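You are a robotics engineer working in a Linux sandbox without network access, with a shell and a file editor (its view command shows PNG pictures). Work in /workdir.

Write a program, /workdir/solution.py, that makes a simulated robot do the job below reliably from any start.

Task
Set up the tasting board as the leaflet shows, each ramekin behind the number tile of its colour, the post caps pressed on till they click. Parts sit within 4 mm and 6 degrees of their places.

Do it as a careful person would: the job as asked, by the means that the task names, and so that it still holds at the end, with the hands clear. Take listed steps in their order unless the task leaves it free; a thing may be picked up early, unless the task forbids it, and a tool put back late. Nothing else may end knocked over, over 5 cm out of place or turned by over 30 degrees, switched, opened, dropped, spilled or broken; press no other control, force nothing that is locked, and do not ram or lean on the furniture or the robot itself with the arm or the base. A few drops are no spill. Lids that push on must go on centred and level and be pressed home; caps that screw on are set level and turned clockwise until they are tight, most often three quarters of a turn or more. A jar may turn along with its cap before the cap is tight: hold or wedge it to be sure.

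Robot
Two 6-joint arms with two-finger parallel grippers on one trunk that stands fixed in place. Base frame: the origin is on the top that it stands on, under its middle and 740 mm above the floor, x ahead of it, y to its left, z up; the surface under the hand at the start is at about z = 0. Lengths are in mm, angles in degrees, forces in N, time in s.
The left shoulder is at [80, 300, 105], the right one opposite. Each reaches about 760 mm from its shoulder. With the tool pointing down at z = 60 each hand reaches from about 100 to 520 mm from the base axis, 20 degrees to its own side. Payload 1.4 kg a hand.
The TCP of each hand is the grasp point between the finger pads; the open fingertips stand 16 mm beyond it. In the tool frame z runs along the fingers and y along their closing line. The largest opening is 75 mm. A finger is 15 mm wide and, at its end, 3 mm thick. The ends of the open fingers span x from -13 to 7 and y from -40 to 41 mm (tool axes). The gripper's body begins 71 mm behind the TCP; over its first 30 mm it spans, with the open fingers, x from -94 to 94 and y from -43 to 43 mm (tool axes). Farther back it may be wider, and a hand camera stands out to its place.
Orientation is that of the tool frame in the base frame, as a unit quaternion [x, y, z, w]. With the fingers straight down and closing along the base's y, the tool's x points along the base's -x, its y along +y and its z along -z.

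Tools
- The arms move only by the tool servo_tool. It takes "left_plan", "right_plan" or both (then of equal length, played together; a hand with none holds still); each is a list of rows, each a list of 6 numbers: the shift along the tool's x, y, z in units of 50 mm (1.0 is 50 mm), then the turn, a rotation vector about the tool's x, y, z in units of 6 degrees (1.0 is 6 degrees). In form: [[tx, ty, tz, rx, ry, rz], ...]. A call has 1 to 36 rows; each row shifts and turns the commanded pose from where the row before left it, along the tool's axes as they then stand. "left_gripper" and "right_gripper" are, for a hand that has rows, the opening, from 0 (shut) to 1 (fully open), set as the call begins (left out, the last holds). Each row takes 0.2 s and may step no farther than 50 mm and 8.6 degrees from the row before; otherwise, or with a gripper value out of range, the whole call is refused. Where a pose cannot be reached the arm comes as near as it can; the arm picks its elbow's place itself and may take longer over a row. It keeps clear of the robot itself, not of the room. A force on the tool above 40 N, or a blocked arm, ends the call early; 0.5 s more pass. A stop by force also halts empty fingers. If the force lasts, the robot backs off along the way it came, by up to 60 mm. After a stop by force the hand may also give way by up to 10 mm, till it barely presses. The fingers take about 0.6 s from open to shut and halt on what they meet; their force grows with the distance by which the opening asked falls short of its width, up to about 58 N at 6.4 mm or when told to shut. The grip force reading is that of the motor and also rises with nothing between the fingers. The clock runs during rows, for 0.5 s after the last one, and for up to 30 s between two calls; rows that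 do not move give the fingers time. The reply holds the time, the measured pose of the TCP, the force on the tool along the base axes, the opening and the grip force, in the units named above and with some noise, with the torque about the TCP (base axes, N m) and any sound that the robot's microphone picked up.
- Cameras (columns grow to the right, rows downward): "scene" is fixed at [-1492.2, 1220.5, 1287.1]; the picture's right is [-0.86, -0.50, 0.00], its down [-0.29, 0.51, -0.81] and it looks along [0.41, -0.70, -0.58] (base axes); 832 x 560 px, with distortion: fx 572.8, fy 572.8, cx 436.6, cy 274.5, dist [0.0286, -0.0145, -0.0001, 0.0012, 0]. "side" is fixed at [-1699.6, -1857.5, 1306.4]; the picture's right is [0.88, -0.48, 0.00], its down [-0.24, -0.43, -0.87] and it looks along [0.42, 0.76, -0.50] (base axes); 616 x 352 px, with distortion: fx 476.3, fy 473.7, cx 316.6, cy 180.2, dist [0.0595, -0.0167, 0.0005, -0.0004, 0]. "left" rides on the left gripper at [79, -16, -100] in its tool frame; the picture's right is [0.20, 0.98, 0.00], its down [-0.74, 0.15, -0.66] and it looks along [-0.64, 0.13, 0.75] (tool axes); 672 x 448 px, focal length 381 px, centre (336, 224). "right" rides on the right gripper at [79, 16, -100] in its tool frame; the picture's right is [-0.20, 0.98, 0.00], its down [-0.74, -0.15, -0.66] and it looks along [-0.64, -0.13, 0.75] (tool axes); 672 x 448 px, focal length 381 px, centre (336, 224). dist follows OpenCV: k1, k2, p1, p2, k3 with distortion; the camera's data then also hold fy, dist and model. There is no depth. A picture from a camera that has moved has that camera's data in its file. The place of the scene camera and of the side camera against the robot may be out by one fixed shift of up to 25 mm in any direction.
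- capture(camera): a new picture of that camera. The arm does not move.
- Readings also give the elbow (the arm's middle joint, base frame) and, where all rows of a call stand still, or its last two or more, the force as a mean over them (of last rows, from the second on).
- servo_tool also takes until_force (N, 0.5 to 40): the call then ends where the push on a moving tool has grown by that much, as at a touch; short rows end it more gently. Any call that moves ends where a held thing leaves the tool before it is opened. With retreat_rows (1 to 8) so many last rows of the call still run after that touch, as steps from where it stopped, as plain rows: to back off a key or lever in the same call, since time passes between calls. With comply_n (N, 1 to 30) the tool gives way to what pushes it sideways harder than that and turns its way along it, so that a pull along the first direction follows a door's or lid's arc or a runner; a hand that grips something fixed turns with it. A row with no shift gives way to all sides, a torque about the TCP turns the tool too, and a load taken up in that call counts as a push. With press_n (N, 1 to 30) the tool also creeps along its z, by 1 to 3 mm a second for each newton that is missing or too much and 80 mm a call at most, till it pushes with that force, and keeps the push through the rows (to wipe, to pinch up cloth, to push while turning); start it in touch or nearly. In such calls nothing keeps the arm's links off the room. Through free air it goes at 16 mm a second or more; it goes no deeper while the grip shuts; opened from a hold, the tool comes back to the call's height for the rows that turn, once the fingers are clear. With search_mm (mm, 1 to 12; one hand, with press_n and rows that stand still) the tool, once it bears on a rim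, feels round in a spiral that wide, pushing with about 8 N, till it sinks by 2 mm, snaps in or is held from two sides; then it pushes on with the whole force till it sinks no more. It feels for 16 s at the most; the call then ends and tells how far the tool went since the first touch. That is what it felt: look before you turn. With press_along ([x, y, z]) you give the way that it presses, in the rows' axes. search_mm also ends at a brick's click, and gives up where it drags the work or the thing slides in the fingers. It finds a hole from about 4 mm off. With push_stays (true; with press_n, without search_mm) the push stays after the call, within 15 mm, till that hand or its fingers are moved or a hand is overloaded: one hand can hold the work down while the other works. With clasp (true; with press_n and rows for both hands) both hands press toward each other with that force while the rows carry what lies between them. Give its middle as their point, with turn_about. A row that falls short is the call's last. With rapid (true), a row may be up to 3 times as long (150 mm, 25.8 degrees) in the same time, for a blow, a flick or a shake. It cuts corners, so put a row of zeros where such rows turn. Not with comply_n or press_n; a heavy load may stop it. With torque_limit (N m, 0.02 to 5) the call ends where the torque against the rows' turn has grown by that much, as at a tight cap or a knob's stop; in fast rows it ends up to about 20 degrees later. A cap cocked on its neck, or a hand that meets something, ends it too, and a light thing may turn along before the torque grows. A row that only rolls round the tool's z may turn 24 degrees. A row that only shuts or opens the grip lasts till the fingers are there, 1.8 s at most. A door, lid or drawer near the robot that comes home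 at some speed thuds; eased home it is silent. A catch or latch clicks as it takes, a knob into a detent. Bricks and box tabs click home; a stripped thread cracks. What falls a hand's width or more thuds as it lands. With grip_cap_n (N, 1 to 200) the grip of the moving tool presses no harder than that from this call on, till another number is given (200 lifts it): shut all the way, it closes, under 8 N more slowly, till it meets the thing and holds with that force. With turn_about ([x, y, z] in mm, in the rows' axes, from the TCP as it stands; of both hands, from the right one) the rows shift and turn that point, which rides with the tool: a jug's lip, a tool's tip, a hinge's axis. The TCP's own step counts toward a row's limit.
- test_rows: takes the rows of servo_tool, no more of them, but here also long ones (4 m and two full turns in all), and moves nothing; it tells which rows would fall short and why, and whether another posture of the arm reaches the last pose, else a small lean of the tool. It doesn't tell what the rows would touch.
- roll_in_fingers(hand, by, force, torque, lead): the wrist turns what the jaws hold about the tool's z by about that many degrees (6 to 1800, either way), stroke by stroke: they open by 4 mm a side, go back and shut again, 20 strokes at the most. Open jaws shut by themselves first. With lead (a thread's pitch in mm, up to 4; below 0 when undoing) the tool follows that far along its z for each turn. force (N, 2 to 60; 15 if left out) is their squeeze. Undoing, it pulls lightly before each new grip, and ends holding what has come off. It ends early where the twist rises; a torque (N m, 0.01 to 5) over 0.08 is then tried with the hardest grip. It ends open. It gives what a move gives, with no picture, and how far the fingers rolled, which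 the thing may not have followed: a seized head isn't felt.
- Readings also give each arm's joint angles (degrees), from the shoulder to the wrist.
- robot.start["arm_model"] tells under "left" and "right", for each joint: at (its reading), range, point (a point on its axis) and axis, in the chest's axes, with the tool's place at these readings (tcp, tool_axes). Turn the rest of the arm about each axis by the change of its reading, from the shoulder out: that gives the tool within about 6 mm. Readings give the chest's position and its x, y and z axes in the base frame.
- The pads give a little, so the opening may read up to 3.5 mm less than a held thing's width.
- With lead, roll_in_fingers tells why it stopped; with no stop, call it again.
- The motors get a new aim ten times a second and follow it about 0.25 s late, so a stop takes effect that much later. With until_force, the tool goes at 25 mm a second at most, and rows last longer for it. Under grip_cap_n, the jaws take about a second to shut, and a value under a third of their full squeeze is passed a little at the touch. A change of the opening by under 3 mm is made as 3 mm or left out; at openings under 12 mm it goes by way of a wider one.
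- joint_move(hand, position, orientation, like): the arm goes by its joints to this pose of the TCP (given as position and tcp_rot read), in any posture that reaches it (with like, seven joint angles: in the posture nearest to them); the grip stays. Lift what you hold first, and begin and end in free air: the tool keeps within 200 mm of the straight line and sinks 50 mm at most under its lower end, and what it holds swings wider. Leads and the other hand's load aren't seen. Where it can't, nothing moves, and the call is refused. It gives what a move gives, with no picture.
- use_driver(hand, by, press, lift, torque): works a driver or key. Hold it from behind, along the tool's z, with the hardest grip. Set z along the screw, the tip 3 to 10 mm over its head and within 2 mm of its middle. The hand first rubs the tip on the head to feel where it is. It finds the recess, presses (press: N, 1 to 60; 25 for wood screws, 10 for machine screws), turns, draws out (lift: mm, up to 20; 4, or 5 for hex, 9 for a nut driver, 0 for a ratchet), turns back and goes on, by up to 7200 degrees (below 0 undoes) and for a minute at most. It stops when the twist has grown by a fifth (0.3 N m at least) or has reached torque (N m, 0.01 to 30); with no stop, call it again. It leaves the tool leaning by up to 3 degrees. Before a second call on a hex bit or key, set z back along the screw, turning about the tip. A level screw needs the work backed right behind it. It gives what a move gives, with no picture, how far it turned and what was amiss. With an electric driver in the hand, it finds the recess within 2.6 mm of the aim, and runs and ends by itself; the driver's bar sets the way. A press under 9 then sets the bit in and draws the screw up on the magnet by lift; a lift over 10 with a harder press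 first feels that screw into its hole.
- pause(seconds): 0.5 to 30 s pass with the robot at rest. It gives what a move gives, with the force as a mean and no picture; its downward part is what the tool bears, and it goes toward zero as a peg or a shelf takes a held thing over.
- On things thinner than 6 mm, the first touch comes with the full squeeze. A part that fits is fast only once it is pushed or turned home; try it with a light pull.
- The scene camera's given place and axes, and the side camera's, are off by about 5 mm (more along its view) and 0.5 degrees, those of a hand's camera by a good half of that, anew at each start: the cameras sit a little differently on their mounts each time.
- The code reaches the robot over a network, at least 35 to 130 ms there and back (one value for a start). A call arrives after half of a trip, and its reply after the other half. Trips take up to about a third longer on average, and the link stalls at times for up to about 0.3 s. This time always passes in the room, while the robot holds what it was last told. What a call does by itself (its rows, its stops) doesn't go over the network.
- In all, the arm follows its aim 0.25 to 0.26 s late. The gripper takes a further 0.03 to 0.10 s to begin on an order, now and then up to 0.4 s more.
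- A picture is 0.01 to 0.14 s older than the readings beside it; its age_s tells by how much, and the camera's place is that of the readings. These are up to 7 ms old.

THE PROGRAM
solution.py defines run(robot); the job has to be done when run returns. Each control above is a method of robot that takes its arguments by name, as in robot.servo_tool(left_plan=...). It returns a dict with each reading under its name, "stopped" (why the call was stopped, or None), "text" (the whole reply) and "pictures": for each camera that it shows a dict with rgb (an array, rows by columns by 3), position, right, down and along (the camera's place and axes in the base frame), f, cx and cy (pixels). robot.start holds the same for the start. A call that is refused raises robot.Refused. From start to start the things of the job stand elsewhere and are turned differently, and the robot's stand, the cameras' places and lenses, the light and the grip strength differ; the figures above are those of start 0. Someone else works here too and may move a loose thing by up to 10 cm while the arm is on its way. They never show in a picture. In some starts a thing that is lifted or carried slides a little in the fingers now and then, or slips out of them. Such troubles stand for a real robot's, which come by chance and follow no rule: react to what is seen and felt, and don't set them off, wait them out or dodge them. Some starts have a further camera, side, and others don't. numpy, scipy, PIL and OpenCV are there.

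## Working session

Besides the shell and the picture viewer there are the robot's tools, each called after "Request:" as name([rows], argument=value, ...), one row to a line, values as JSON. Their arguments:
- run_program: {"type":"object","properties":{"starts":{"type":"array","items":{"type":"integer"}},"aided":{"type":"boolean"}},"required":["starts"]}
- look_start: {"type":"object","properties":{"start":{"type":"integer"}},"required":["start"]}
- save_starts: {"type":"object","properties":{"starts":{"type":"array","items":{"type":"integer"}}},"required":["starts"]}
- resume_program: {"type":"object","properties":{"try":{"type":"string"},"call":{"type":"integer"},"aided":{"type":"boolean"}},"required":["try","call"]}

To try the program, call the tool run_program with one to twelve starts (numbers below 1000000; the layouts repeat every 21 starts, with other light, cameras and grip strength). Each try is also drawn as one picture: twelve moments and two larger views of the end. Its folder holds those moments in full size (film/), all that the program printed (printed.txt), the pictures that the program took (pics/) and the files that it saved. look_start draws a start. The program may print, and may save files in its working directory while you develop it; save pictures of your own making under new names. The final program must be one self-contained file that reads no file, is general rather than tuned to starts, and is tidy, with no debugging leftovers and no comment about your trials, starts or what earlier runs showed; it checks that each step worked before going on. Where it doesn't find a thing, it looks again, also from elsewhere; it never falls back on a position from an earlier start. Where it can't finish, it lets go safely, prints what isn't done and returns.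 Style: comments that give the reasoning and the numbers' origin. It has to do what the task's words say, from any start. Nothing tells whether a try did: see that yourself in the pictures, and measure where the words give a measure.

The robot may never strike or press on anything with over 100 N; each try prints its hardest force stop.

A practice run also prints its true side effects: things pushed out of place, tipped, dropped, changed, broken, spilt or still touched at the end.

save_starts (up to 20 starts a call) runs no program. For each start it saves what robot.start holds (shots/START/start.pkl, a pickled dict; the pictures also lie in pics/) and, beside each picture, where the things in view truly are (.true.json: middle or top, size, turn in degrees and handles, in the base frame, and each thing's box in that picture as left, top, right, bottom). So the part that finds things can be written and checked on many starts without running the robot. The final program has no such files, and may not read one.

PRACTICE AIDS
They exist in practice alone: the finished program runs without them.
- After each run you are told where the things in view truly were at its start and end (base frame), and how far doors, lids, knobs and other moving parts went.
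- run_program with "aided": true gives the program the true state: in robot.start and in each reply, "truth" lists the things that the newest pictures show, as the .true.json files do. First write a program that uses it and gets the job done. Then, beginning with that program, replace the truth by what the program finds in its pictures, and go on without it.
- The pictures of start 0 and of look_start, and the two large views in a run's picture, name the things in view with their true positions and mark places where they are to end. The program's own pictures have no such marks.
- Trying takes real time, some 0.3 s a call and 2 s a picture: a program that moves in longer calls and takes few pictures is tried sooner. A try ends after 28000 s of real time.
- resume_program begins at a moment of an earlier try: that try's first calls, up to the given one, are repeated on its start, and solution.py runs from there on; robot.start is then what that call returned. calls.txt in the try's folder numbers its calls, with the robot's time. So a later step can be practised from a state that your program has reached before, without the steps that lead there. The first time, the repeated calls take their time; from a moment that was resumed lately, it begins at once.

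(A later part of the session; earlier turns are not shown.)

```bash
cd /workdir && cat src/c_shapes.py src/e_world.py
```

```text
from a_geom import *
from functools import cached_property
from scipy.spatial import ConvexHull


# ---------------------------------------------------------------- shapes

def along(a, b, step):
    """Points from a to b, about step apart, and the vector from each to the next."""
    n = max(1, int(round(np.linalg.norm(b - a) / step)))
    return a + (b - a) * (np.arange(n)[:, None] + 0.5) / n, np.tile((b - a) / n, (n, 1))


def ring(radius, n):
    angle = (np.arange(n) + 0.5) * 2 * np.pi / n
    return radius * np.stack([np.cos(angle), np.sin(angle), 0 * angle], -1)


def oblong(x, y):
    return np.array([[-x, -y, 0], [x, -y, 0], [x, y, 0], [-x, y, 0]]) / 2


class Piece:
    """A convex solid. A smooth one shows only its outline, any other shows its edges."""

    def __init__(self, corners, smooth=False):
        self.corners, self.smooth = np.array(corners, float), smooth
        self.centre = (self.corners.min(0) + self.corners.max(0)) / 2
        self.radius = np.linalg.norm(self.corners - self.centre, axis=1).max()
        self.edges = []  # start, end and the normals of the two faces that meet there
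        if smooth:
            normals = np.vstack([ring(1, 12) @ turn(2, 15 * DEG), [[0, 0, 1], [0, 0, -1]]])
        else:
            hull = ConvexHull(self.corners)
            faces = hull.equations[:, :3]
            normals = np.unique(faces.round(4) + 0.0, axis=0)
            for i, others in enumerate(hull.neighbors):
                for k, j in enumerate(others):
                    if i < j and faces[i] @ faces[j] < 0.97:
                        self.edges.append((*self.corners[np.delete(hull.simplices[i], k)], faces[i], faces[j]))
        self.planes = np.column_stack([normals, -(self.corners @ normals.T).max(0)])

    def skin(self, step):
        """Points all over the surface, about step apart."""
        low, high = self.corners.min(0), self.corners.max(0)
        axes = [np.linspace(a, b, int(np.ceil((b - a) / step)) + 1) for a, b in zip(low, high)]
        points = np.stack(np.meshgrid(*axes), -1).reshape(-1, 3)
        points = points[np.abs((points @ self.planes[:, :3].T + self.planes[:, 3]).max(1)) < 0.6 * step]
        for _ in range(4):
            gap = points @ self.planes[:, :3].T + self.planes[:, 3]
            points = points - self.planes[gap.argmax(1), :3] * gap.max(1)[:, None]
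        points = np.vstack([along(a, b, step)[0] for a, b, _, _ in self.edges] + [points])
        points = points[np.unique(np.round(points / (0.7 * step)), axis=0, return_index=True)[1]]
        return points if self.smooth else np.vstack([self.corners, points])


def box(x, y, z):
    """A block between the given bounds; a single number stands for a centred length."""
    x, y, z = [(-s / 2, s / 2) if np.isscalar(s) else s for s in (x, y, z)]
    return Piece([[a, b, c] for a in x for b in y for c in z])


def lathe(profile):
    """The solid that a profile of (radius, height) sweeps about z."""
    return Piece(np.vstack([ring(r, 48) + [0, 0, z] for r, z in profile]), smooth=True)


def rim(loop, at, wall=0, frame=np.eye(4)):
    """The edges of a loop that lies level in that frame. With wall 1 or -1 they only count where
    the wall below them, facing out or in, is seen as well."""
    loop, up = apply(frame, loop + at), frame[:3, 2]
    return [(a, b, up, wall * unit(np.cross(b - a, up)) if wall else up)
            for a, b in zip(loop, np.roll(loop, -1, 0))]


class Solids:
    """Placed shapes, for asking what they hide and how near things come to them."""

    def __init__(self, placed):
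        centres, radii, planes = [], [], []
        for _, shape, T in placed:
            back = inv(T)
            for piece in shape.pieces:
                centres.append(apply(T, piece.centre))
                radii.append(piece.radius)
                planes.append(np.resize(piece.planes @ back, (14, 4)))
        self.centres, self.radii = np.reshape(centres, (-1, 3)), np.array(radii)
        self.planes = np.reshape(planes, (-1, 14, 4))

    def bar(self, solids, grow=0):
        """Adds solids, given by their planes, that are in the way but hide nothing."""
        for planes in solids:
            self.planes = np.vstack([self.planes, [np.resize(planes, (14, 4)) - [0, 0, 0, grow]]])

    def hide(self, eye, points, grow, skip=None):
        """Which points lie behind a solid that is grown by that many mm."""
        hidden = np.zeros(len(points), bool)
        if not len(points):
            return hidden
        rays = points - eye
        to = self.centres - eye
        share = (to @ rays.T / (rays * rays).sum(1)).clip(0, 1)
        near = ((to * to).sum(1)[:, None] - 2 * share * (to @ rays.T) + share ** 2 * (rays * rays).sum(1)
                < (self.radii[:, None] + abs(grow) + 1) ** 2)
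        if skip is not None:
            near &= ~skip
        for k in np.flatnonzero(near.any(1)):
            planes, which = self.planes[k], near[k] & ~hidden
            start, rate = planes[:, :3] @ eye + planes[:, 3] - grow, rays[which] @ planes[:, :3].T
            cut = -start / np.where(np.abs(rate) < 1e-9, 1e-9, rate)
            enter = np.where(rate <= -1e-9, cut, 0).max(1).clip(0, None)
            hidden[which] = enter < np.where(rate > -1e-9, cut, 1).min(1).clip(None, 1)
        return hidden

    def gap(self, points):
        """How far each point is at least from each solid (solids x points); negative inside."""
        return (self.planes[..., :3] @ points.T + self.planes[..., 3:]).max(1)

    def gaps(self, shape, T, reach):
        """For each pose of a shape, how far it stays from all the solids, up to reach."""
        least = np.full(len(T), float(reach))
        near = self.gap(T[:, :3, :3] @ shape.centre + T[:, :3, 3]) < shape.radius + reach
        solid, which = np.nonzero(near)
        patches, middles, sizes = shape.skin
        for first in range(0, len(solid), 4000):
            batch = slice(first, first + 4000)
            planes = self.planes[solid[batch]] @ T[which[batch]]
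            pair, patch = np.nonzero((planes @ middles.T).max(1) < sizes + reach)
            np.minimum.at(least, which[batch][pair], (planes[pair] @ patches[patch]).max(1).min(1))
        return least


class Shape:
    """Convex pieces, and rims (of holes, say) that lie on the first of them."""

    def __init__(self, pieces, rims=(), step=6):
        self.pieces, self.rims, self.step = pieces, rims, step
        self.corners = np.vstack([p.corners for p in pieces])
        self.centre = (self.corners.min(0) + self.corners.max(0)) / 2
        self.radius = np.linalg.norm(self.corners - self.centre, axis=1).max()
        lines = [([e], i, True) for i, p in enumerate(pieces) for e in p.edges] + [(r, 0, False) for r in rims]
        rows = [np.zeros((0, 15))]
        for number, (edges, piece, border) in enumerate(lines):
            for a, b, one, other in edges:
                points, steps = along(a, b, 1.0)
                rows.append(np.hstack([points, steps, np.tile([*one, *other, number, piece, border], (len(points), 1))]))
        self.marks, self.lines = np.vstack(rows), len(lines)
        self.solid, self.glimpses = Solids([(None, self, np.eye(4))]), {}

    @cached_property
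    def surface(self):
        return np.vstack([p.skin(self.step) for p in self.pieces])

    @cached_property
    def skin(self):
        """Points of the surface in patches of 16 neighbours, with each patch's middle and radius."""
        todo, patches = [self.surface], []
        while todo:
            points = todo.pop()
            if len(points) > 16:
                points = points[np.argsort(points[:, np.ptp(points, axis=0).argmax()])]
                todo += np.split(points, [16 * ((len(points) + 31) // 32)])
            else:
                patches.append(np.resize(np.column_stack([points, np.ones(len(points))]), (16, 4)))
        middles = (np.min(patches, 1) + np.max(patches, 1)) / 2
        return np.swapaxes(patches, 1, 2), middles, np.linalg.norm(patches - middles[:, None], axis=2).max(1)

    def outline(self, eye, f, px):
        """What an eye at that place sees of the shape, about px pixels apart: points, directions
        and the line that each belongs to."""
        m = self.marks
        ray = unit(eye - m[:, :3])
        one, other = (ray * m[:, 6:9]).sum(1), (ray * m[:, 9:12]).sum(1)
        crease, border = np.minimum(one, other) > 0.1, (one * other < 0) & (m[:, 14] > 0)
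        rows = [m[crease | border][:, [0, 1, 2, 3, 4, 5, 12, 13]]]
        for i, piece in enumerate(self.pieces):
            if piece.smooth:
                ahead = unit(piece.centre - eye)
                side = unit(np.cross(ahead, [0.01, 0.02, 1]))
                seen = (piece.corners - eye) @ np.array([side, np.cross(ahead, side), ahead]).T
                hull = cv2.convexHull((1000 * seen[:, :2] / seen[:, 2:]).astype(np.float32), returnPoints=False)[:, 0]
                loop = piece.corners[np.append(hull, hull[0])]
                run = np.append(0, np.linalg.norm(np.diff(loop, axis=0), axis=1).cumsum())
                stops = np.linspace(0, run[-1], int(run[-1] / 0.7) + 2)
                loop = np.column_stack([np.interp(stops, run, c) for c in loop.T])
                steps = np.diff(loop, axis=0)
                quarter = np.round(np.arctan2(steps @ side, steps @ np.cross(ahead, side)) / (np.pi / 2)) % 4
                rows.append(np.column_stack([loop[:-1] + steps / 2, steps, self.lines + 4 * i + quarter,
                                             np.full(len(steps), i)]))
        m = np.vstack(rows)
        ray = m[:, :3] - eye
        length = np.linalg.norm(np.cross(m[:, 3:6], ray), axis=1) / (ray * ray).sum(1) * f
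        m = m[np.diff(np.floor(length.cumsum() / px), prepend=0) > 0]
        m = m[~self.solid.hide(eye, m[:, :3], 0.2, m[:, 7] == np.arange(len(self.pieces))[:, None])]
        return m[:, :3], unit(m[:, 3:6]), m[:, 6].astype(int)

    def glimpse(self, eyes, count):
        """That many outline points and directions for each eye, cached by the way it looks."""
        keys, which = np.unique(np.round(unit(eyes - self.centre) * 4) @ [1, 9, 81], return_inverse=True)
        for k, key in enumerate(keys):
            if (key, count) not in self.glimpses:
                eye = self.centre + 400 * unit(eyes[which == k] - self.centre).mean(0)
                points, directions, lines = self.outline(eye, 380, 2)
                run = np.cumsum(np.bincount(lines)[lines] ** -0.5)  # short lines tell the most
                chosen = np.searchsorted(run, (np.arange(count) + 0.5) / count * run[-1])
                self.glimpses[key, count] = np.hstack([points, directions])[chosen].astype(np.float32)
        return np.array([self.glimpses[key, count] for key in keys])[which]


# All sizes are in mm and were measured by fitting edges in calibrated pictures. Each thing's origin
# lies in the middle of its foot; x is its length (to the robot's right on the board), z is up.
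BOARD_TOP = 24
COLUMNS = (-114, -38, 38, 114)  # of recesses, slots and spoon holes
POST_X, RAIL_Y, RECESS_Y, SLOT_Y = 156, 52, -6, -56
BOWL = pose([0, -1.85, 114.5], turn(0, 90 * DEG))  # a spoon's bowl is half an ellipsoid, hollow towards -y
OVAL = ring(1, 48) * [12, 16.85, 0]
SHEET = pose(R=turn(0, 62 * DEG))  # the leaflet is an A3 sheet that leans back, with a dark panel low on the right
SHAPES = {
    "board": Shape([box(348, 140, (0, BOARD_TOP))],
                   [rim(ring(27.75, 48), (x, RECESS_Y, BOARD_TOP), -1) for x in COLUMNS]
                   + [rim(oblong(41, 7), (x, SLOT_Y, BOARD_TOP)) for x in COLUMNS]
                   + [rim(ring(4.6, 24), (x, RAIL_Y, BOARD_TOP)) for x in COLUMNS]
                   + [rim(oblong(14.6, 14.6), (x, RAIL_Y, BOARD_TOP)) for x in (-POST_X, POST_X)]),
    "rail": Shape([box(344, 24, (0.2, 11.8))],
                  [rim(ring(4.9, 24), (x, 0, 11.8)) for x in COLUMNS]
                  + [rim(ring(5.5, 24), (x, 0, 11.8)) for x in (-POST_X, POST_X)]),
    "post": Shape([box(19.7, 19.7, (14, 62.9)), box(13.8, 13.8, (0, 14.5)), lathe([(5, 62), (5, 84.6), (3.9, 85.8)])]),
    "cap": Shape([lathe([(10, 0), (10.3, 0.7), (10.3, 13), (9, 15.4), (5.5, 17.1), (0.1, 17.8)])]),
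    "ramekin": Shape([lathe([(26.3, 32.4), (27.15, 33.2), (26.1, 34.1)]), lathe([(24.8, 0), (26.45, 1.5), (26.45, 32.8)])],
                     [rim(ring(24.95, 48), (0, 0, 34.2))]),
    "spoon": Shape([Piece(apply(BOWL, np.vstack([OVAL * np.cos(a) - [0, 0, 5.45 * np.sin(a)] for a in np.linspace(0, 1.5, 7)])), True),
                    lathe([(4, 0), (4, 100.6)])], [rim(OVAL, (0, 0, 0), 1, BOWL)]),
    "tile": Shape([box(39.4, 5.5, (0, 35.9))]),
    "post stand": Shape([box(115.7, 35.8, (0, 19.8))]),
    "spoon stand": Shape([box(224.3, 40, (0, 32))]),
    "tile stand": Shape([box(270.5, 29.8, (0, 13.6))]),
    "leaflet": Shape([Piece(apply(SHEET, box(420, (0, 297), (-0.6, 0)).corners))],
                     [[edge] for edge in rim(oblong(171, 66.5), (101, 45.5, 0), 0, SHEET)]),
}
# Where the parts sit in their stands.
SEATS = {"post": [flat(x, 0, 6) for x in (-36, 36)],
         "spoon": [flat(x, 0, 5, np.pi / 2) for x in (-90, -30, 30, 90)],
         "tile": [flat(x, 0, 5) for x in (-108, -36, 36, 108)]}
STEM = Shape([lathe([(4, 0), (4, 75)])])  # as much of a spoon as looks the same however it is spun


def finger(side):
    """One finger in the tool frame with its pad at y = 0: a thin tip and a wedge behind it."""
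    tip, knee, root = ([(x, side * y, z) for x in (5.8, 0.92 * z - 20.2) for y in (0.47 - 0.048 * z, outer)]
                       for z, outer in ((15.6, 2.8), (-11.3, 7.55), (-52, 24.7)))
    return Shape([Piece(tip + knee), Piece(knee + root)])


FINGERS = {side: finger(side) for side in (-1, 1)}
SLIDES = {side: Shape([box((-76, 6), (3 * side, 25 * side), (-62, -52)),
                       box((-80, 6), (-35 * side, 25 * side), (-72, -62))], step=12) for side in (-1, 1)}
PALM = Shape([box((-94, 7), 90, (-80, -70)), box((-94, 24), 90, (-101, -80)), box((-76, -12), 64, (-195, -101)),
              box((-12, 80), 40, (-132, -110))], step=14)  # the last piece stands for the camera's stalk
CAMERA = Shape([box(28, 28, (-26, 3))], step=10)  # in the camera's own frame
LINKS = [Shape([box(x, 80, (-40, z))], step=30) for x, z in ((80, 300), ((-85, 40), 285), (80, 105))]
TRUNK = Shape([lathe([(55, 0), (55, 45)]), lathe([(22, 45), (22, 700)])])
FOOT = Shape([box(104, 104, (0, 25)), lathe([(48, 25), (48, 130)])])
from d_sight import *
from b_arm import Arm
from copy import copy


# ---------------------------------------------------------------- knowing where everything is

# The leaflet's print and a ramekin's lip have lines close together, which are easily mixed up.
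TRUST = {"leaflet": 0.02, "ramekin": 0.3}


def doubt(shift, tilt, spin, lift=None):
    """Covariance of a pose from standard deviations: sideways and upward in mm, turns in degrees."""
    return np.diag(np.square([shift, shift, shift if lift is None else lift, tilt * DEG, tilt * DEG, spin * DEG]))


def carried(spread, T):
    """A covariance as it is seen from the pose T."""
    return adjoint(inv(T)) @ spread @ adjoint(inv(T)).T


class Thing:
    """Something with a pose T relative to its parent (None for the table), refined by the filter."""

    def __init__(self, kind, T, parent=None):
        self.kind, self.T, self.parent, self.shape = kind, T, parent, SHAPES.get(kind)
        self.slots, self.colour, self.lost, self.gauged = None, None, False, False
        self.seat, self.misses = None, 0  # its final place once it is there; looks in a row that missed it

    def line(self):
        """The thing itself and all that it rests on or hangs from."""
        return [self] + (self.parent.line() if isinstance(self.parent, Thing) else [])


class Hand:
    """The true pose of a tool: its joint readings plus errors that the filter learns. Each joint
    has an offset, a sag per N m of load, some backlash, and a remainder that changes as it moves;
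    and the arm's foot, its parent, may sit a little shifted and tilted."""

    kind = "hand"
    SIGMAS = np.array([[0.6, 1.2, 1.5, 3.0, 1.6, 2.2], [0.08] * 6, [0.1] * 6, [0.08] * 6]) * DEG

    def __init__(self, world, arm):
        self.world, self.arm, self.name, self.chain = world, arm, arm.hand, arm.chain
        self.q, self.play, self.width = arm.q.copy(), np.zeros(6), arm.width
        self.now = self.factors(self.q)
        self.slots = world.grow(np.diag(self.SIGMAS.ravel() ** 2))
        world.errors[self.slots[12:18]] = -0.1 * DEG  # a link lags behind its motor
        foot = adjoint(pose(self.chain.base))
        self.parent = world.add(Thing("foot", np.eye(4)), foot @ doubt(12, 0.9, 0.1, 7) @ foot.T)

    def factors(self, q):
        load = self.chain.weight(q) - [0, 5, 5, 0, 0, 0]  # the usual load is part of the offset
        return np.array([np.ones(6), load, self.play, np.ones(6)])

    def error(self, factors):
        return (self.world.errors[self.slots].reshape(4, 6) * factors).sum(0)

    def true(self):
        return self.q + self.error(self.now)

    def readings(self, path):
        """What the joints will read as they truly go through path."""
        out, at, play = [], self.true(), self.play
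        for q in path:
            factors = self.factors(q - self.error(self.now))
            play = factors[2] = np.where(np.abs(q - at) > 0.02 * DEG, np.sign(q - at), play)
            out.append(np.where(np.abs(q - at) > 1e-6, q - self.error(factors), out[-1] if out else self.q))
            at = q
        return out

    def room(self, q):
        return self.chain.room(q - self.error(self.now))

    def fk(self, q):
        return self.parent.T @ self.chain.fk(q)

    def ik(self, T):
        return self.chain.ik(inv(self.parent.T) @ T)


class Eye:
    """A camera where it was for one picture: its hand as it then stood, and its mount."""

    kind = "eye"
    T = property(lambda self: self.camera.T)

    def __init__(self, hand, remainder):
        self.camera, self.slots, self.parent = hand.camera, hand.camera.slots, copy(hand)
        self.parent.slots = np.append(hand.slots[:18], remainder)


class World:
    """One Kalman filter over both arms' errors, both cameras' mounts and the poses of all things."""

    def __init__(self, arms, start):
        self.P, self.errors, self.things, self.hands = np.zeros((0, 0)), np.zeros(0), [], {}
        self.rng = np.random.default_rng(1)
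        self.turf = []  # the corners of things where they were found
        self.remainders = [self.grow(np.zeros((6, 6))) for _ in range(24)]  # of the latest views
        for name, arm in arms.items():
            hand = self.hands[name] = Hand(self, arm)
            mount = inv(arm.chain.fk(arm.q)) @ View(start["pictures"][name], name).told
            hand.camera = self.add(Thing("camera", mount, hand), doubt(2.0, 0.25, 0.25, 3.2))
            # Whatever the errors are, the fingertips lie within some millimetres of their reading.
            self.measure(None, hand, arm.chain.fk(arm.q), np.diag([4.0 ** -2] * 3 + [0] * 3))

    def grow(self, spread):
        n, k = len(self.P), len(spread)
        self.P = np.block([[self.P, np.zeros((n, k))], [np.zeros((k, n)), spread]])
        self.errors = np.append(self.errors, np.zeros(k))
        return np.arange(n, n + k)

    def add(self, thing, spread):
        thing.slots = self.grow(spread)
        self.things.append(thing)
        return thing

    def reset(self, thing, spread):
        self.P[thing.slots], self.P[:, thing.slots] = 0, 0
        self.loosen(thing, spread)

    def loosen(self, thing, spread):
        self.P[np.ix_(thing.slots, thing.slots)] += spread

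    def save(self):
        return self.P.copy(), self.errors.copy(), [(t, t.T) for t in self.things]

    def restore(self, saved):
        self.P, self.errors = saved[0].copy(), saved[1].copy()
        for thing, T in saved[2]:
            thing.T = T

    def all(self, kind):
        return [t for t in self.things if t.kind == kind]

    def where(self, thing):
        if thing is None:
            return np.eye(4)
        return thing.fk(thing.true()) if thing.kind == "hand" else self.where(thing.parent) @ thing.T

    def sensitivity(self, thing):
        """How the thing moves about the base's origin with each of the filter's unknowns."""
        if thing is None:
            return np.zeros((6, len(self.P)))
        S = self.sensitivity(thing.parent)
        if thing.kind == "hand":
            screws = adjoint(thing.parent.T) @ thing.chain.screws(thing.true())
            S[:, thing.slots] = np.tile(screws, 4) * thing.now.ravel()
        else:
            S[:, thing.slots] = adjoint(self.where(thing))
        return S

    def between(self, frame, thing):
        """The thing's pose in that frame, and how it moves, in its own axes, with the unknowns."""
        T = self.where(thing)
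        return inv(self.where(frame)) @ T, adjoint(inv(T)) @ (self.sensitivity(thing) - self.sensitivity(frame))

    def attach(self, thing, parent):
        """From now on the thing moves with that parent; where it is, and how surely, stays."""
        thing.T, H = self.between(parent, thing)
        thing.parent = parent
        self.P[thing.slots] = H @ self.P
        self.P[:, thing.slots] = self.P @ H.T

    def measure(self, frame, thing, T, information, pull=np.zeros(6)):
        """Takes in that the thing was found at T in that frame."""
        total = np.zeros(len(self.P))
        for _ in range(3):
            expected, H = self.between(frame, thing)
            gain = self.P @ H.T @ np.linalg.inv(information @ H @ self.P @ H.T + np.eye(6))
            change = gain @ (information @ (offset(expected, T) + H @ total) + pull) - total
            self.errors += change
            for other in self.things:
                other.T = other.T @ twist(change[other.slots])
            total += change
            if np.abs(change).max() < 0.3:
                break
        self.P -= gain @ information @ (H @ self.P)
        self.P = (self.P + self.P.T) / 2

    def moved(self, hand, q):
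        """New joint readings: backlash follows the motion, and the remainder is partly forgotten."""
        step = q - hand.q
        hand.play = (hand.play + step / (0.15 * DEG)).clip(-1, 1)
        keep = np.exp(-np.abs(step) / (8 * DEG) - np.abs(step).max() / (30 * DEG) - 0.02)
        slots = hand.slots[18:]
        self.errors[slots] *= keep
        self.P[slots] *= keep[:, None]
        self.P[:, slots] *= keep
        self.P[slots, slots] += (1 - keep ** 2) * Hand.SIGMAS[3] ** 2
        hand.q, hand.now = q.copy(), hand.factors(q)

    def placed(self, without=()):
        return [(t, t.shape, self.where(t)) for t in self.things
                if t.shape and t not in without and not any(u.lost for u in t.line())]

    def load(self, hand):
        return next((t for t in self.things if t.shape and t.parent is hand), None)

    def other(self, hand):
        return next(h for h in self.hands.values() if h is not hand)

    def body(self, hand, q=None, width=None):
        """The shapes of a hand and its arm, at true joint angles q; the upper arm comes last."""
        q = hand.true() if q is None else q
        T, half = hand.fk(q), (hand.width if width is None else width) / 2
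        return ([(hand, shapes[side], T @ pose(np.multiply.outer(half, [0, side, 0]))) for shapes in (FINGERS, SLIDES) for side in (-1, 1)]
                + [(hand, PALM, T), (hand.camera, CAMERA, T @ hand.camera.T)]
                + [(hand.parent, shape, hand.parent.T @ U) for shape, U in zip(LINKS, hand.chain.links(q))][::-1])

    def register(self, view):
        """Gives a new view a place of its own in the filter, so that it can be used later on."""
        hand = self.hands[view.hand]
        own, now = self.remainders.pop(0), hand.slots[18:]
        self.remainders.append(own)
        self.errors[own], self.P[own] = self.errors[now], self.P[now]
        self.P[:, own] = self.P[:, now]
        view.eye = Eye(hand, own)
        back = inv(self.where(view.eye))
        view.hands = [(owner, shape, back @ T) for h in self.hands.values() for owner, shape, T in self.body(h)
                      if owner not in (hand.camera, hand.parent)]
        return view

    def shake(self, view):
        """Allows that the arm was bent by half a degree more at each joint when it took the view."""
        slots = np.append(view.eye.parent.slots[18:], self.hands[view.hand].slots[18:])
        self.P[np.ix_(slots, slots)] += np.tile(np.eye(6), (2, 2)) * (0.5 * DEG) ** 2

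    def see_fingers(self, view):
        """The fingers show where the camera really sits on its hand."""
        hand = self.hands[view.hand]
        both = Shape([Piece(p.corners + [0, side * hand.width / 2, 0]) for side in (-1, 1) for p in FINGERS[side].pieces])
        T, H = self.between(hand.camera, hand)
        others = Solids([item for item in view.hands if item[1] in SLIDES.values()])
        match = Match(view, both, T, H @ self.P @ H.T + doubt(0.3, 0.1, 0.1), others).run(self.rng)
        if match.share > 0.5:
            self.measure(hand.camera, hand, match.T, match.information / 2, match.pull / 2)
        return match

    def expect(self, view, thing, spread=0):
        """Readies a search for the thing in the view, where and as widely as the filter expects it."""
        T, H = self.between(view.eye, thing)
        back = inv(self.where(view.eye))
        others = Solids([(owner, shape, back @ U) for owner, shape, U in self.placed([thing])] + view.hands)
        return Match(view, thing.shape, T, H @ self.P @ H.T + spread, others)

    def accept(self, thing, match):
        trust = TRUST.get(thing.kind, 1)
        self.measure(match.view.eye, thing, match.T, trust * match.information, trust * match.pull)

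    def confirm(self, thing, views, most=5):
        """Fits the thing in the views that show most of it. Returns the marks found and sought."""
        counts = [self.expect(view, thing).count for view in views]
        found = sought = 0
        for k in np.argsort(counts)[::-1][:most]:
            match = self.expect(views[k], thing).run(self.rng)
            if match.count >= 20:
                found, sought = found + match.found, sought + match.sought
                if match.share > 0.5 and match.surprise < 25:
                    self.accept(thing, match)
        return found, sought

    def sweep(self, shape, views, low, high, yaws, rests=(np.eye(4),), count=4):
        """The likeliest poses of a shape anywhere between the corners low and high, turned anyhow
        within yaws: a coarse grid first, then ever finer tries round the best. If it has several
        ways to rest, it may also lie at any slant and height between them."""
        step, backs = 8, [inv(self.where(view.eye)) for view in views]
        taken, fallen, arm = Solids(self.placed()), len(rests) > 1, shape.radius
        spin = np.arange(*yaws, min(0.4, 1.4 * step / arm)) if yaws[1] > yaws[0] else np.array(yaws[:1])
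        blocks = np.stack(np.meshgrid(*[np.arange(a + 28, b + 32, 8 * step) for a, b in zip(low, high)], [0]), -1)
        T = (pose(blocks.reshape(-1, 1, 1, 3), turn(2, spin[:, None])) @ rests).reshape(-1, 4, 4)
        shifts = np.stack(np.meshgrid(*[np.arange(-3.5, 4) * step] * 2, [0]), -1).reshape(-1, 3)
        freedom = np.array([1, 1, fallen, fallen / arm, fallen / arm, (len(spin) > 1) / arm])
        for reach, keep, apart in [(12, 96, 12), (7, 56, 7)] + [(5, 40, 7)] * fallen + [(4, count, 1.2 * min(25, arm))]:
            score, worth = 0, 1
            for view, back in zip(views, backs):
                more = view.evidence(shape, back @ T, shifts @ back[:3, :3].T, reach)
                score, worth = score + more[0], worth + more[1]
            best = np.argsort(-(score / np.sqrt(worth)[:, None]).ravel())[:20000]
            T = shifted(T[best // len(shifts)], shifts[best % len(shifts)])
            middles = T[:, :3] @ np.append(shape.centre, 1)
            spots = np.hstack([middles, 0.7 * arm * T[:, :3, :3].reshape(-1, 9)])
            peaks, free = [], (taken.gap(middles) > 0).all(0)
            while free.any() and len(peaks) < keep * (1 + fallen):
                peaks.append(free.argmax())
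                free &= np.linalg.norm(spots - spots[peaks[-1]], axis=1) > apart
            found, about = T[peaks], pose(middles[peaks, None])
            jitter = twist(self.rng.standard_normal((40 + 60 * fallen, 6)) * freedom * reach / 3)
            T, shifts = (about @ jitter @ inv(about) @ found[:, None]).reshape(-1, 4, 4), np.zeros((1, 3))
        return list(found)

    def choose(self, thing, places, spread, views):
        """Tries the thing at each of the places, give or take spread (in level axes), and leaves it
        at the one that the views bear out best. Returns the marks found and sought there."""
        before, results = self.save(), []
        for T in places:
            self.restore(before)
            thing.T = T
            self.reset(thing, carried(spread, pose(R=T[:3, :3])))
            found, sought = self.confirm(thing, views)
            results.append((found - 0.5 * sought, found, sought, self.save()))
        best = max(results, key=lambda result: result[0])
        self.restore(best[3])
        return best[1:3]
```

```bash
cd /workdir && cat src/d_sight.py
```

```text
from c_shapes import *


# ---------------------------------------------------------------- seeing

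class View:
    """A hand camera's picture, reduced to its sharp edges, sorted by their direction."""

    BINS = 12

    def __init__(self, picture, hand):
        self.hand, self.rgb = hand, np.asarray(picture["rgb"])
        self.f, self.middle = picture["f"], np.array([picture["cx"], picture["cy"]])
        axes = np.column_stack([picture[k] for k in ("right", "down", "along")])
        self.told = pose(picture["position"], Rotation.from_matrix(axes).as_matrix())
        image = np.log(self.rgb.astype(np.float32) + 30)  # contrast then counts alike in light and shade
        fine, angle = self.slope(image, 0.8)
        broad = self.slope(image, 2.5)[0]
        y, x = np.mgrid[:fine.shape[0], :fine.shape[1]].astype(np.float32)
        dx, dy = np.cos(angle), np.sin(angle)
        before, after = (cv2.remap(fine, x + s * dx, y + s * dy, cv2.INTER_LINEAR) for s in (-1, 1))
        # Wood grain and shadows are soft, so their slope hardly grows at the finer scale. The
        # picture's median slope stands for its noise.
        edge = (fine >= before) & (fine > after) & (fine > max(0.012, 2.5 * np.median(fine))) & (fine > 1.45 * broad)
        edge[:2] = edge[-2:] = edge[:, :2] = edge[:, -2:] = False
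        shift = 0.5 * (before - after)[edge] / (before + after - 2 * fine)[edge]
        self.points = np.column_stack([x[edge] + shift * dx[edge], y[edge] + shift * dy[edge]])
        self.angles, self.pixels = angle[edge], np.argwhere(edge)
        self.cache = {}

    @staticmethod
    def slope(image, blur):
        """Strength and direction of the steepest change of colour."""
        image = cv2.GaussianBlur(image, (0, 0), blur)
        gx, gy = (cv2.Sobel(image, cv2.CV_32F, *d, scale=1 / 8) for d in ((1, 0), (0, 1)))
        xx, yy, xy = (cv2.transform(g, np.full((1, 3), 1 / 3)) for g in (gx * gx, gy * gy, gx * gy))
        return np.sqrt((xx + yy + np.hypot(xx - yy, 2 * xy)) / 2), np.arctan2(2 * xy, xx - yy) / 2

    def maps(self):
        """For each direction and pixel: the distance to the nearest such edge, and which it is."""
        if "maps" not in self.cache:
            gaps, nearest = [], []
            for b in range(self.BINS):
                chosen = np.flatnonzero(np.abs(np.sin(self.angles - b * np.pi / self.BINS)) < 0.28)
                blank = np.ones(self.rgb.shape[:2], np.uint8)
                blank[tuple(self.pixels[chosen].T)] = 0
                gap, label = cv2.distanceTransformWithLabels(blank, cv2.DIST_L2, 3, labelType=cv2.DIST_LABEL_PIXEL)
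                gaps.append(np.minimum(gap * 4, 255).astype(np.uint8))
                nearest.append(np.append(0, chosen).astype(np.uint16)[label])
            self.cache["maps"] = np.array(gaps), np.array(nearest)
        return self.cache["maps"]

    def covered(self, placed):
        """Which pixels the placed shapes (in the camera's frame) cover."""
        mask = np.zeros(self.rgb.shape[:2], np.uint8)
        for _, shape, T in placed:
            for piece in shape.pieces:
                X = apply(T, piece.corners)
                if (X[:, 2] > 10).all():
                    cv2.fillConvexPoly(mask, cv2.convexHull(self.project(X).round().astype(np.int32)), 1)
        return mask > 0

    def evidence(self, shape, seeds, shifts, reach):
        """How much better than by chance the shape's outline meets edges within reach pixels, for
        each pose (in the camera's frame) and each shift of it. What is hidden counts as nothing."""
        if reach not in self.cache:
            near = (1 - self.maps()[0][:, ::2, ::2] / np.float32(4 * reach)).clip(0, None)
            gain = np.array([n - 0.8 * cv2.blur(n, (31, 31)) - 0.15 for n in near])
            gain[:, cv2.dilate(self.covered(self.hands).astype(np.uint8), np.ones((9, 9)))[::2, ::2] > 0] = 0
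            gain[:, [0, -1]] = gain[:, :, [0, -1]] = 0
            self.cache[reach] = (100 * gain).astype(np.int8)
        gain, score = self.cache[reach], np.zeros((len(seeds), len(shifts)))
        centres = seeds[:, :3, :3] @ shape.centre + seeds[:, :3, 3]
        seen = (centres[:, 2] > 70) & self.inside(self.project(centres), -150 * (shape.radius + 80) / centres[:, 2])
        for batch in np.array_split(np.flatnonzero(seen), 1 + seen.sum() * len(shifts) // 5000):
            if len(batch):
                T = seeds[batch].astype(np.float32)
                marks = shape.glimpse(inv(T)[:, :3, 3], 48 if len(shifts) > 1 else 120)
                X = T[:, :3, :3] @ marks[..., :3].transpose(0, 2, 1) + T[:, :3, 3:]
                D = T[:, :3, :3] @ marks[..., 3:].transpose(0, 2, 1)
                run = D[:, :2] * X[:, 2:] - X[:, :2] * D[:, 2:]
                bins = np.round(np.arctan2(run[:, 0], -run[:, 1]) / np.pi * self.BINS).astype(np.int32) % self.BINS
                x, y, z = (X[:, None, k] + shifts[:, k, None].astype(np.float32) for k in range(3))
                scale = np.float32(self.f / 2) / z.clip(20, None)
                u, v = ((c * scale + np.float32(m / 2 + 0.5)).clip(0, n - 1).astype(np.int32)
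                        for c, m, n in zip((x, y), self.middle, gain.shape[:0:-1]))
                score[batch] = gain.ravel()[(bins[:, None] * gain.shape[1] + v) * gain.shape[2] + u].mean(2)
        worth = 300 / np.maximum(centres[:, 2], 300)  # far views tell less
        return score * worth[:, None] / 100, worth * self.inside(self.project(centres)) * seen

    def project(self, points):
        return points[..., :2] / np.maximum(points[..., 2:], 1) * self.f + self.middle

    def inside(self, uv, margin=3):
        h, w = self.rgb.shape[:2]
        return (uv[..., 0] > margin) & (uv[..., 0] < w - margin) & (uv[..., 1] > margin) & (uv[..., 1] < h - margin)

    def cells(self, uv, bins):
        h, w = self.rgb.shape[:2]
        return (bins * h + (uv[..., 1] + 0.5).astype(int).clip(0, h - 1)) * w + (uv[..., 0] + 0.5).astype(int).clip(0, w - 1)

    def place(self, T, points, directions):
        """Pixels, normals and direction bins of a shape's marks, with T its pose in the camera."""
        X = apply(T, points)
        uv = self.project(X)
        normal = unit(self.project(X + 0.1 * directions @ T[:3, :3].T) - uv) @ np.array([[0, 1], [-1, 0]])
        return uv, normal, np.round(np.arctan2(normal[:, 1], normal[:, 0]) / np.pi * self.BINS).astype(int) % self.BINS

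    def motion(self, T, points):
        """How those pixels move with a small motion of the shape in its own frame (N x 2 x 6)."""
        X = apply(T, points)
        rows = (T[None, :2, :3] - (X[:, :2] / X[:, 2:])[:, :, None] * T[2, :3]) * (self.f / X[:, 2])[:, None, None]
        return np.concatenate([rows, np.cross(points[:, None], rows)], 2)


class Match:
    """Fits one shape to a view's edges. T is its expected pose in the camera, spread the
    covariance of that pose in its own frame, others what may hide it (in the camera's frame)."""

    def __init__(self, view, shape, T, spread, others):
        self.view, self.shape, self.expected, self.others = view, shape, T, others
        self.spread = spread + np.diag([1e-4] * 3 + [1e-9] * 3)
        self.trust = np.linalg.inv(self.spread)
        self.sample(T)
        self.T, self.share, self.found, self.sought, self.surprise = T, 0.0, 0, self.votes.sum(), 0.0

    def sample(self, T):
        eye = inv(T)[:3, 3]
        px = np.clip(self.view.f * self.shape.radius / np.linalg.norm(eye - self.shape.centre) / 18, 1.5, 4)
        points, directions, lines = self.shape.outline(eye, self.view.f, px)
        X = apply(T, points)
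        keep = (X[:, 2] > 20) & self.view.inside(self.view.project(X))
        keep[keep] = ~self.others.hide(np.zeros(3), X[keep], 0.9)
        self.points, self.directions, self.lines = points[keep], directions[keep], lines[keep]
        self.count = len(self.points)
        self.votes = np.minimum(1, 20 / np.bincount(self.lines)[self.lines])  # long lines fit too easily

    def guesses(self, rng):
        """Likely poses to start from: random ones are weeded and bred at ever finer scales."""
        few = slice(None, None, max(1, self.count // 150))
        points = self.points[few]
        uv, normal, bins = self.view.place(self.expected, points, self.directions[few])
        root = np.linalg.cholesky(self.spread)
        moves = self.view.motion(self.expected, points) @ root
        blur = np.sqrt((np.einsum("ni,nij->nj", normal, moves) ** 2).sum(1).mean())
        if blur < 0.7:
            return [self.expected], 2.5
        gaps, size = self.view.maps()[0].ravel(), 1.0
        tries = np.vstack([np.zeros(6), 1.2 * rng.standard_normal((int(np.clip(250 * blur, 500, 4000)), 6))])
        while True:
            reach = max(2.0, 0.8 * blur * size)
            gap = gaps[self.view.cells(uv + (tries @ moves.reshape(-1, 6).T).reshape(len(tries), -1, 2), bins)]
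            score = (1 - gap / (4 * reach)).clip(0, None) @ self.votes[few] / self.votes[few].sum() - 0.003 * (tries ** 2).sum(1)
            best = tries[np.argsort(-score)[:max(25, len(tries) // 25)]]
            if blur * size < 1.5:
                break
            size *= 0.55
            tries = np.vstack([best, np.repeat(best, 24, 0) + 0.7 * size * rng.standard_normal((24 * len(best), 6))])
        chosen = []
        for x in best:
            if len(chosen) < 3 and all(np.sqrt(((moves @ (x - y)) ** 2).sum(1).mean()) > 2 for y in chosen):
                chosen.append(x)
        return [self.expected @ twist(root @ x) for x in chosen], 3.0 + 0.15 * blur

    def settle(self, T, reach):
        """Gauss-Newton steps towards the nearest edges, with a shrinking reach in pixels."""
        for step in range(7):
            if step in (0, 3):
                self.sample(T)
            if self.count < 8:
                return None
            uv, normal, bins = self.view.place(T, self.points, self.directions)
            to = self.view.points[self.view.maps()[1].ravel()[self.view.cells(uv, bins)]] - uv
            miss = (to * normal).sum(1)
            scale = max(1.3, reach * 0.75 ** step)
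            weight = (1 - (miss / scale) ** 2).clip(0, None) ** 2 * (np.linalg.norm(to, axis=1) < scale + 1.5)
            hit = (np.abs(miss) < 1) & (weight > 0)
            # Each mark is good to 0.4 px, but a whole line may be drawn 0.25 px off.
            weight /= 0.4 ** 2 + 0.25 ** 2 * np.bincount(self.lines, weight)[self.lines]
            J = np.einsum("ni,nij->nj", normal, self.view.motion(T, self.points))
            A, b, x = J.T @ (J * weight[:, None]), J.T @ (weight * miss), offset(self.expected, T)
            if step < 6:
                T = T @ twist(np.linalg.solve(A + self.trust, b - self.trust @ x))
        return dict(T=T, information=A, pull=b, found=self.votes @ hit, sought=self.votes.sum(),
                    share=self.votes @ hit / self.votes.sum(), surprise=x @ self.trust @ x,
                    marks=(uv, hit, miss, self.lines, self.points))

    def run(self, rng):
        if self.count >= 8:
            starts, reach = self.guesses(rng)
            fits = [fit for fit in (self.settle(T, reach) for T in starts) if fit]
            if fits:
                self.__dict__.update(max(fits, key=lambda fit: fit["share"] - 0.004 * fit["surprise"]))
        return self
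```

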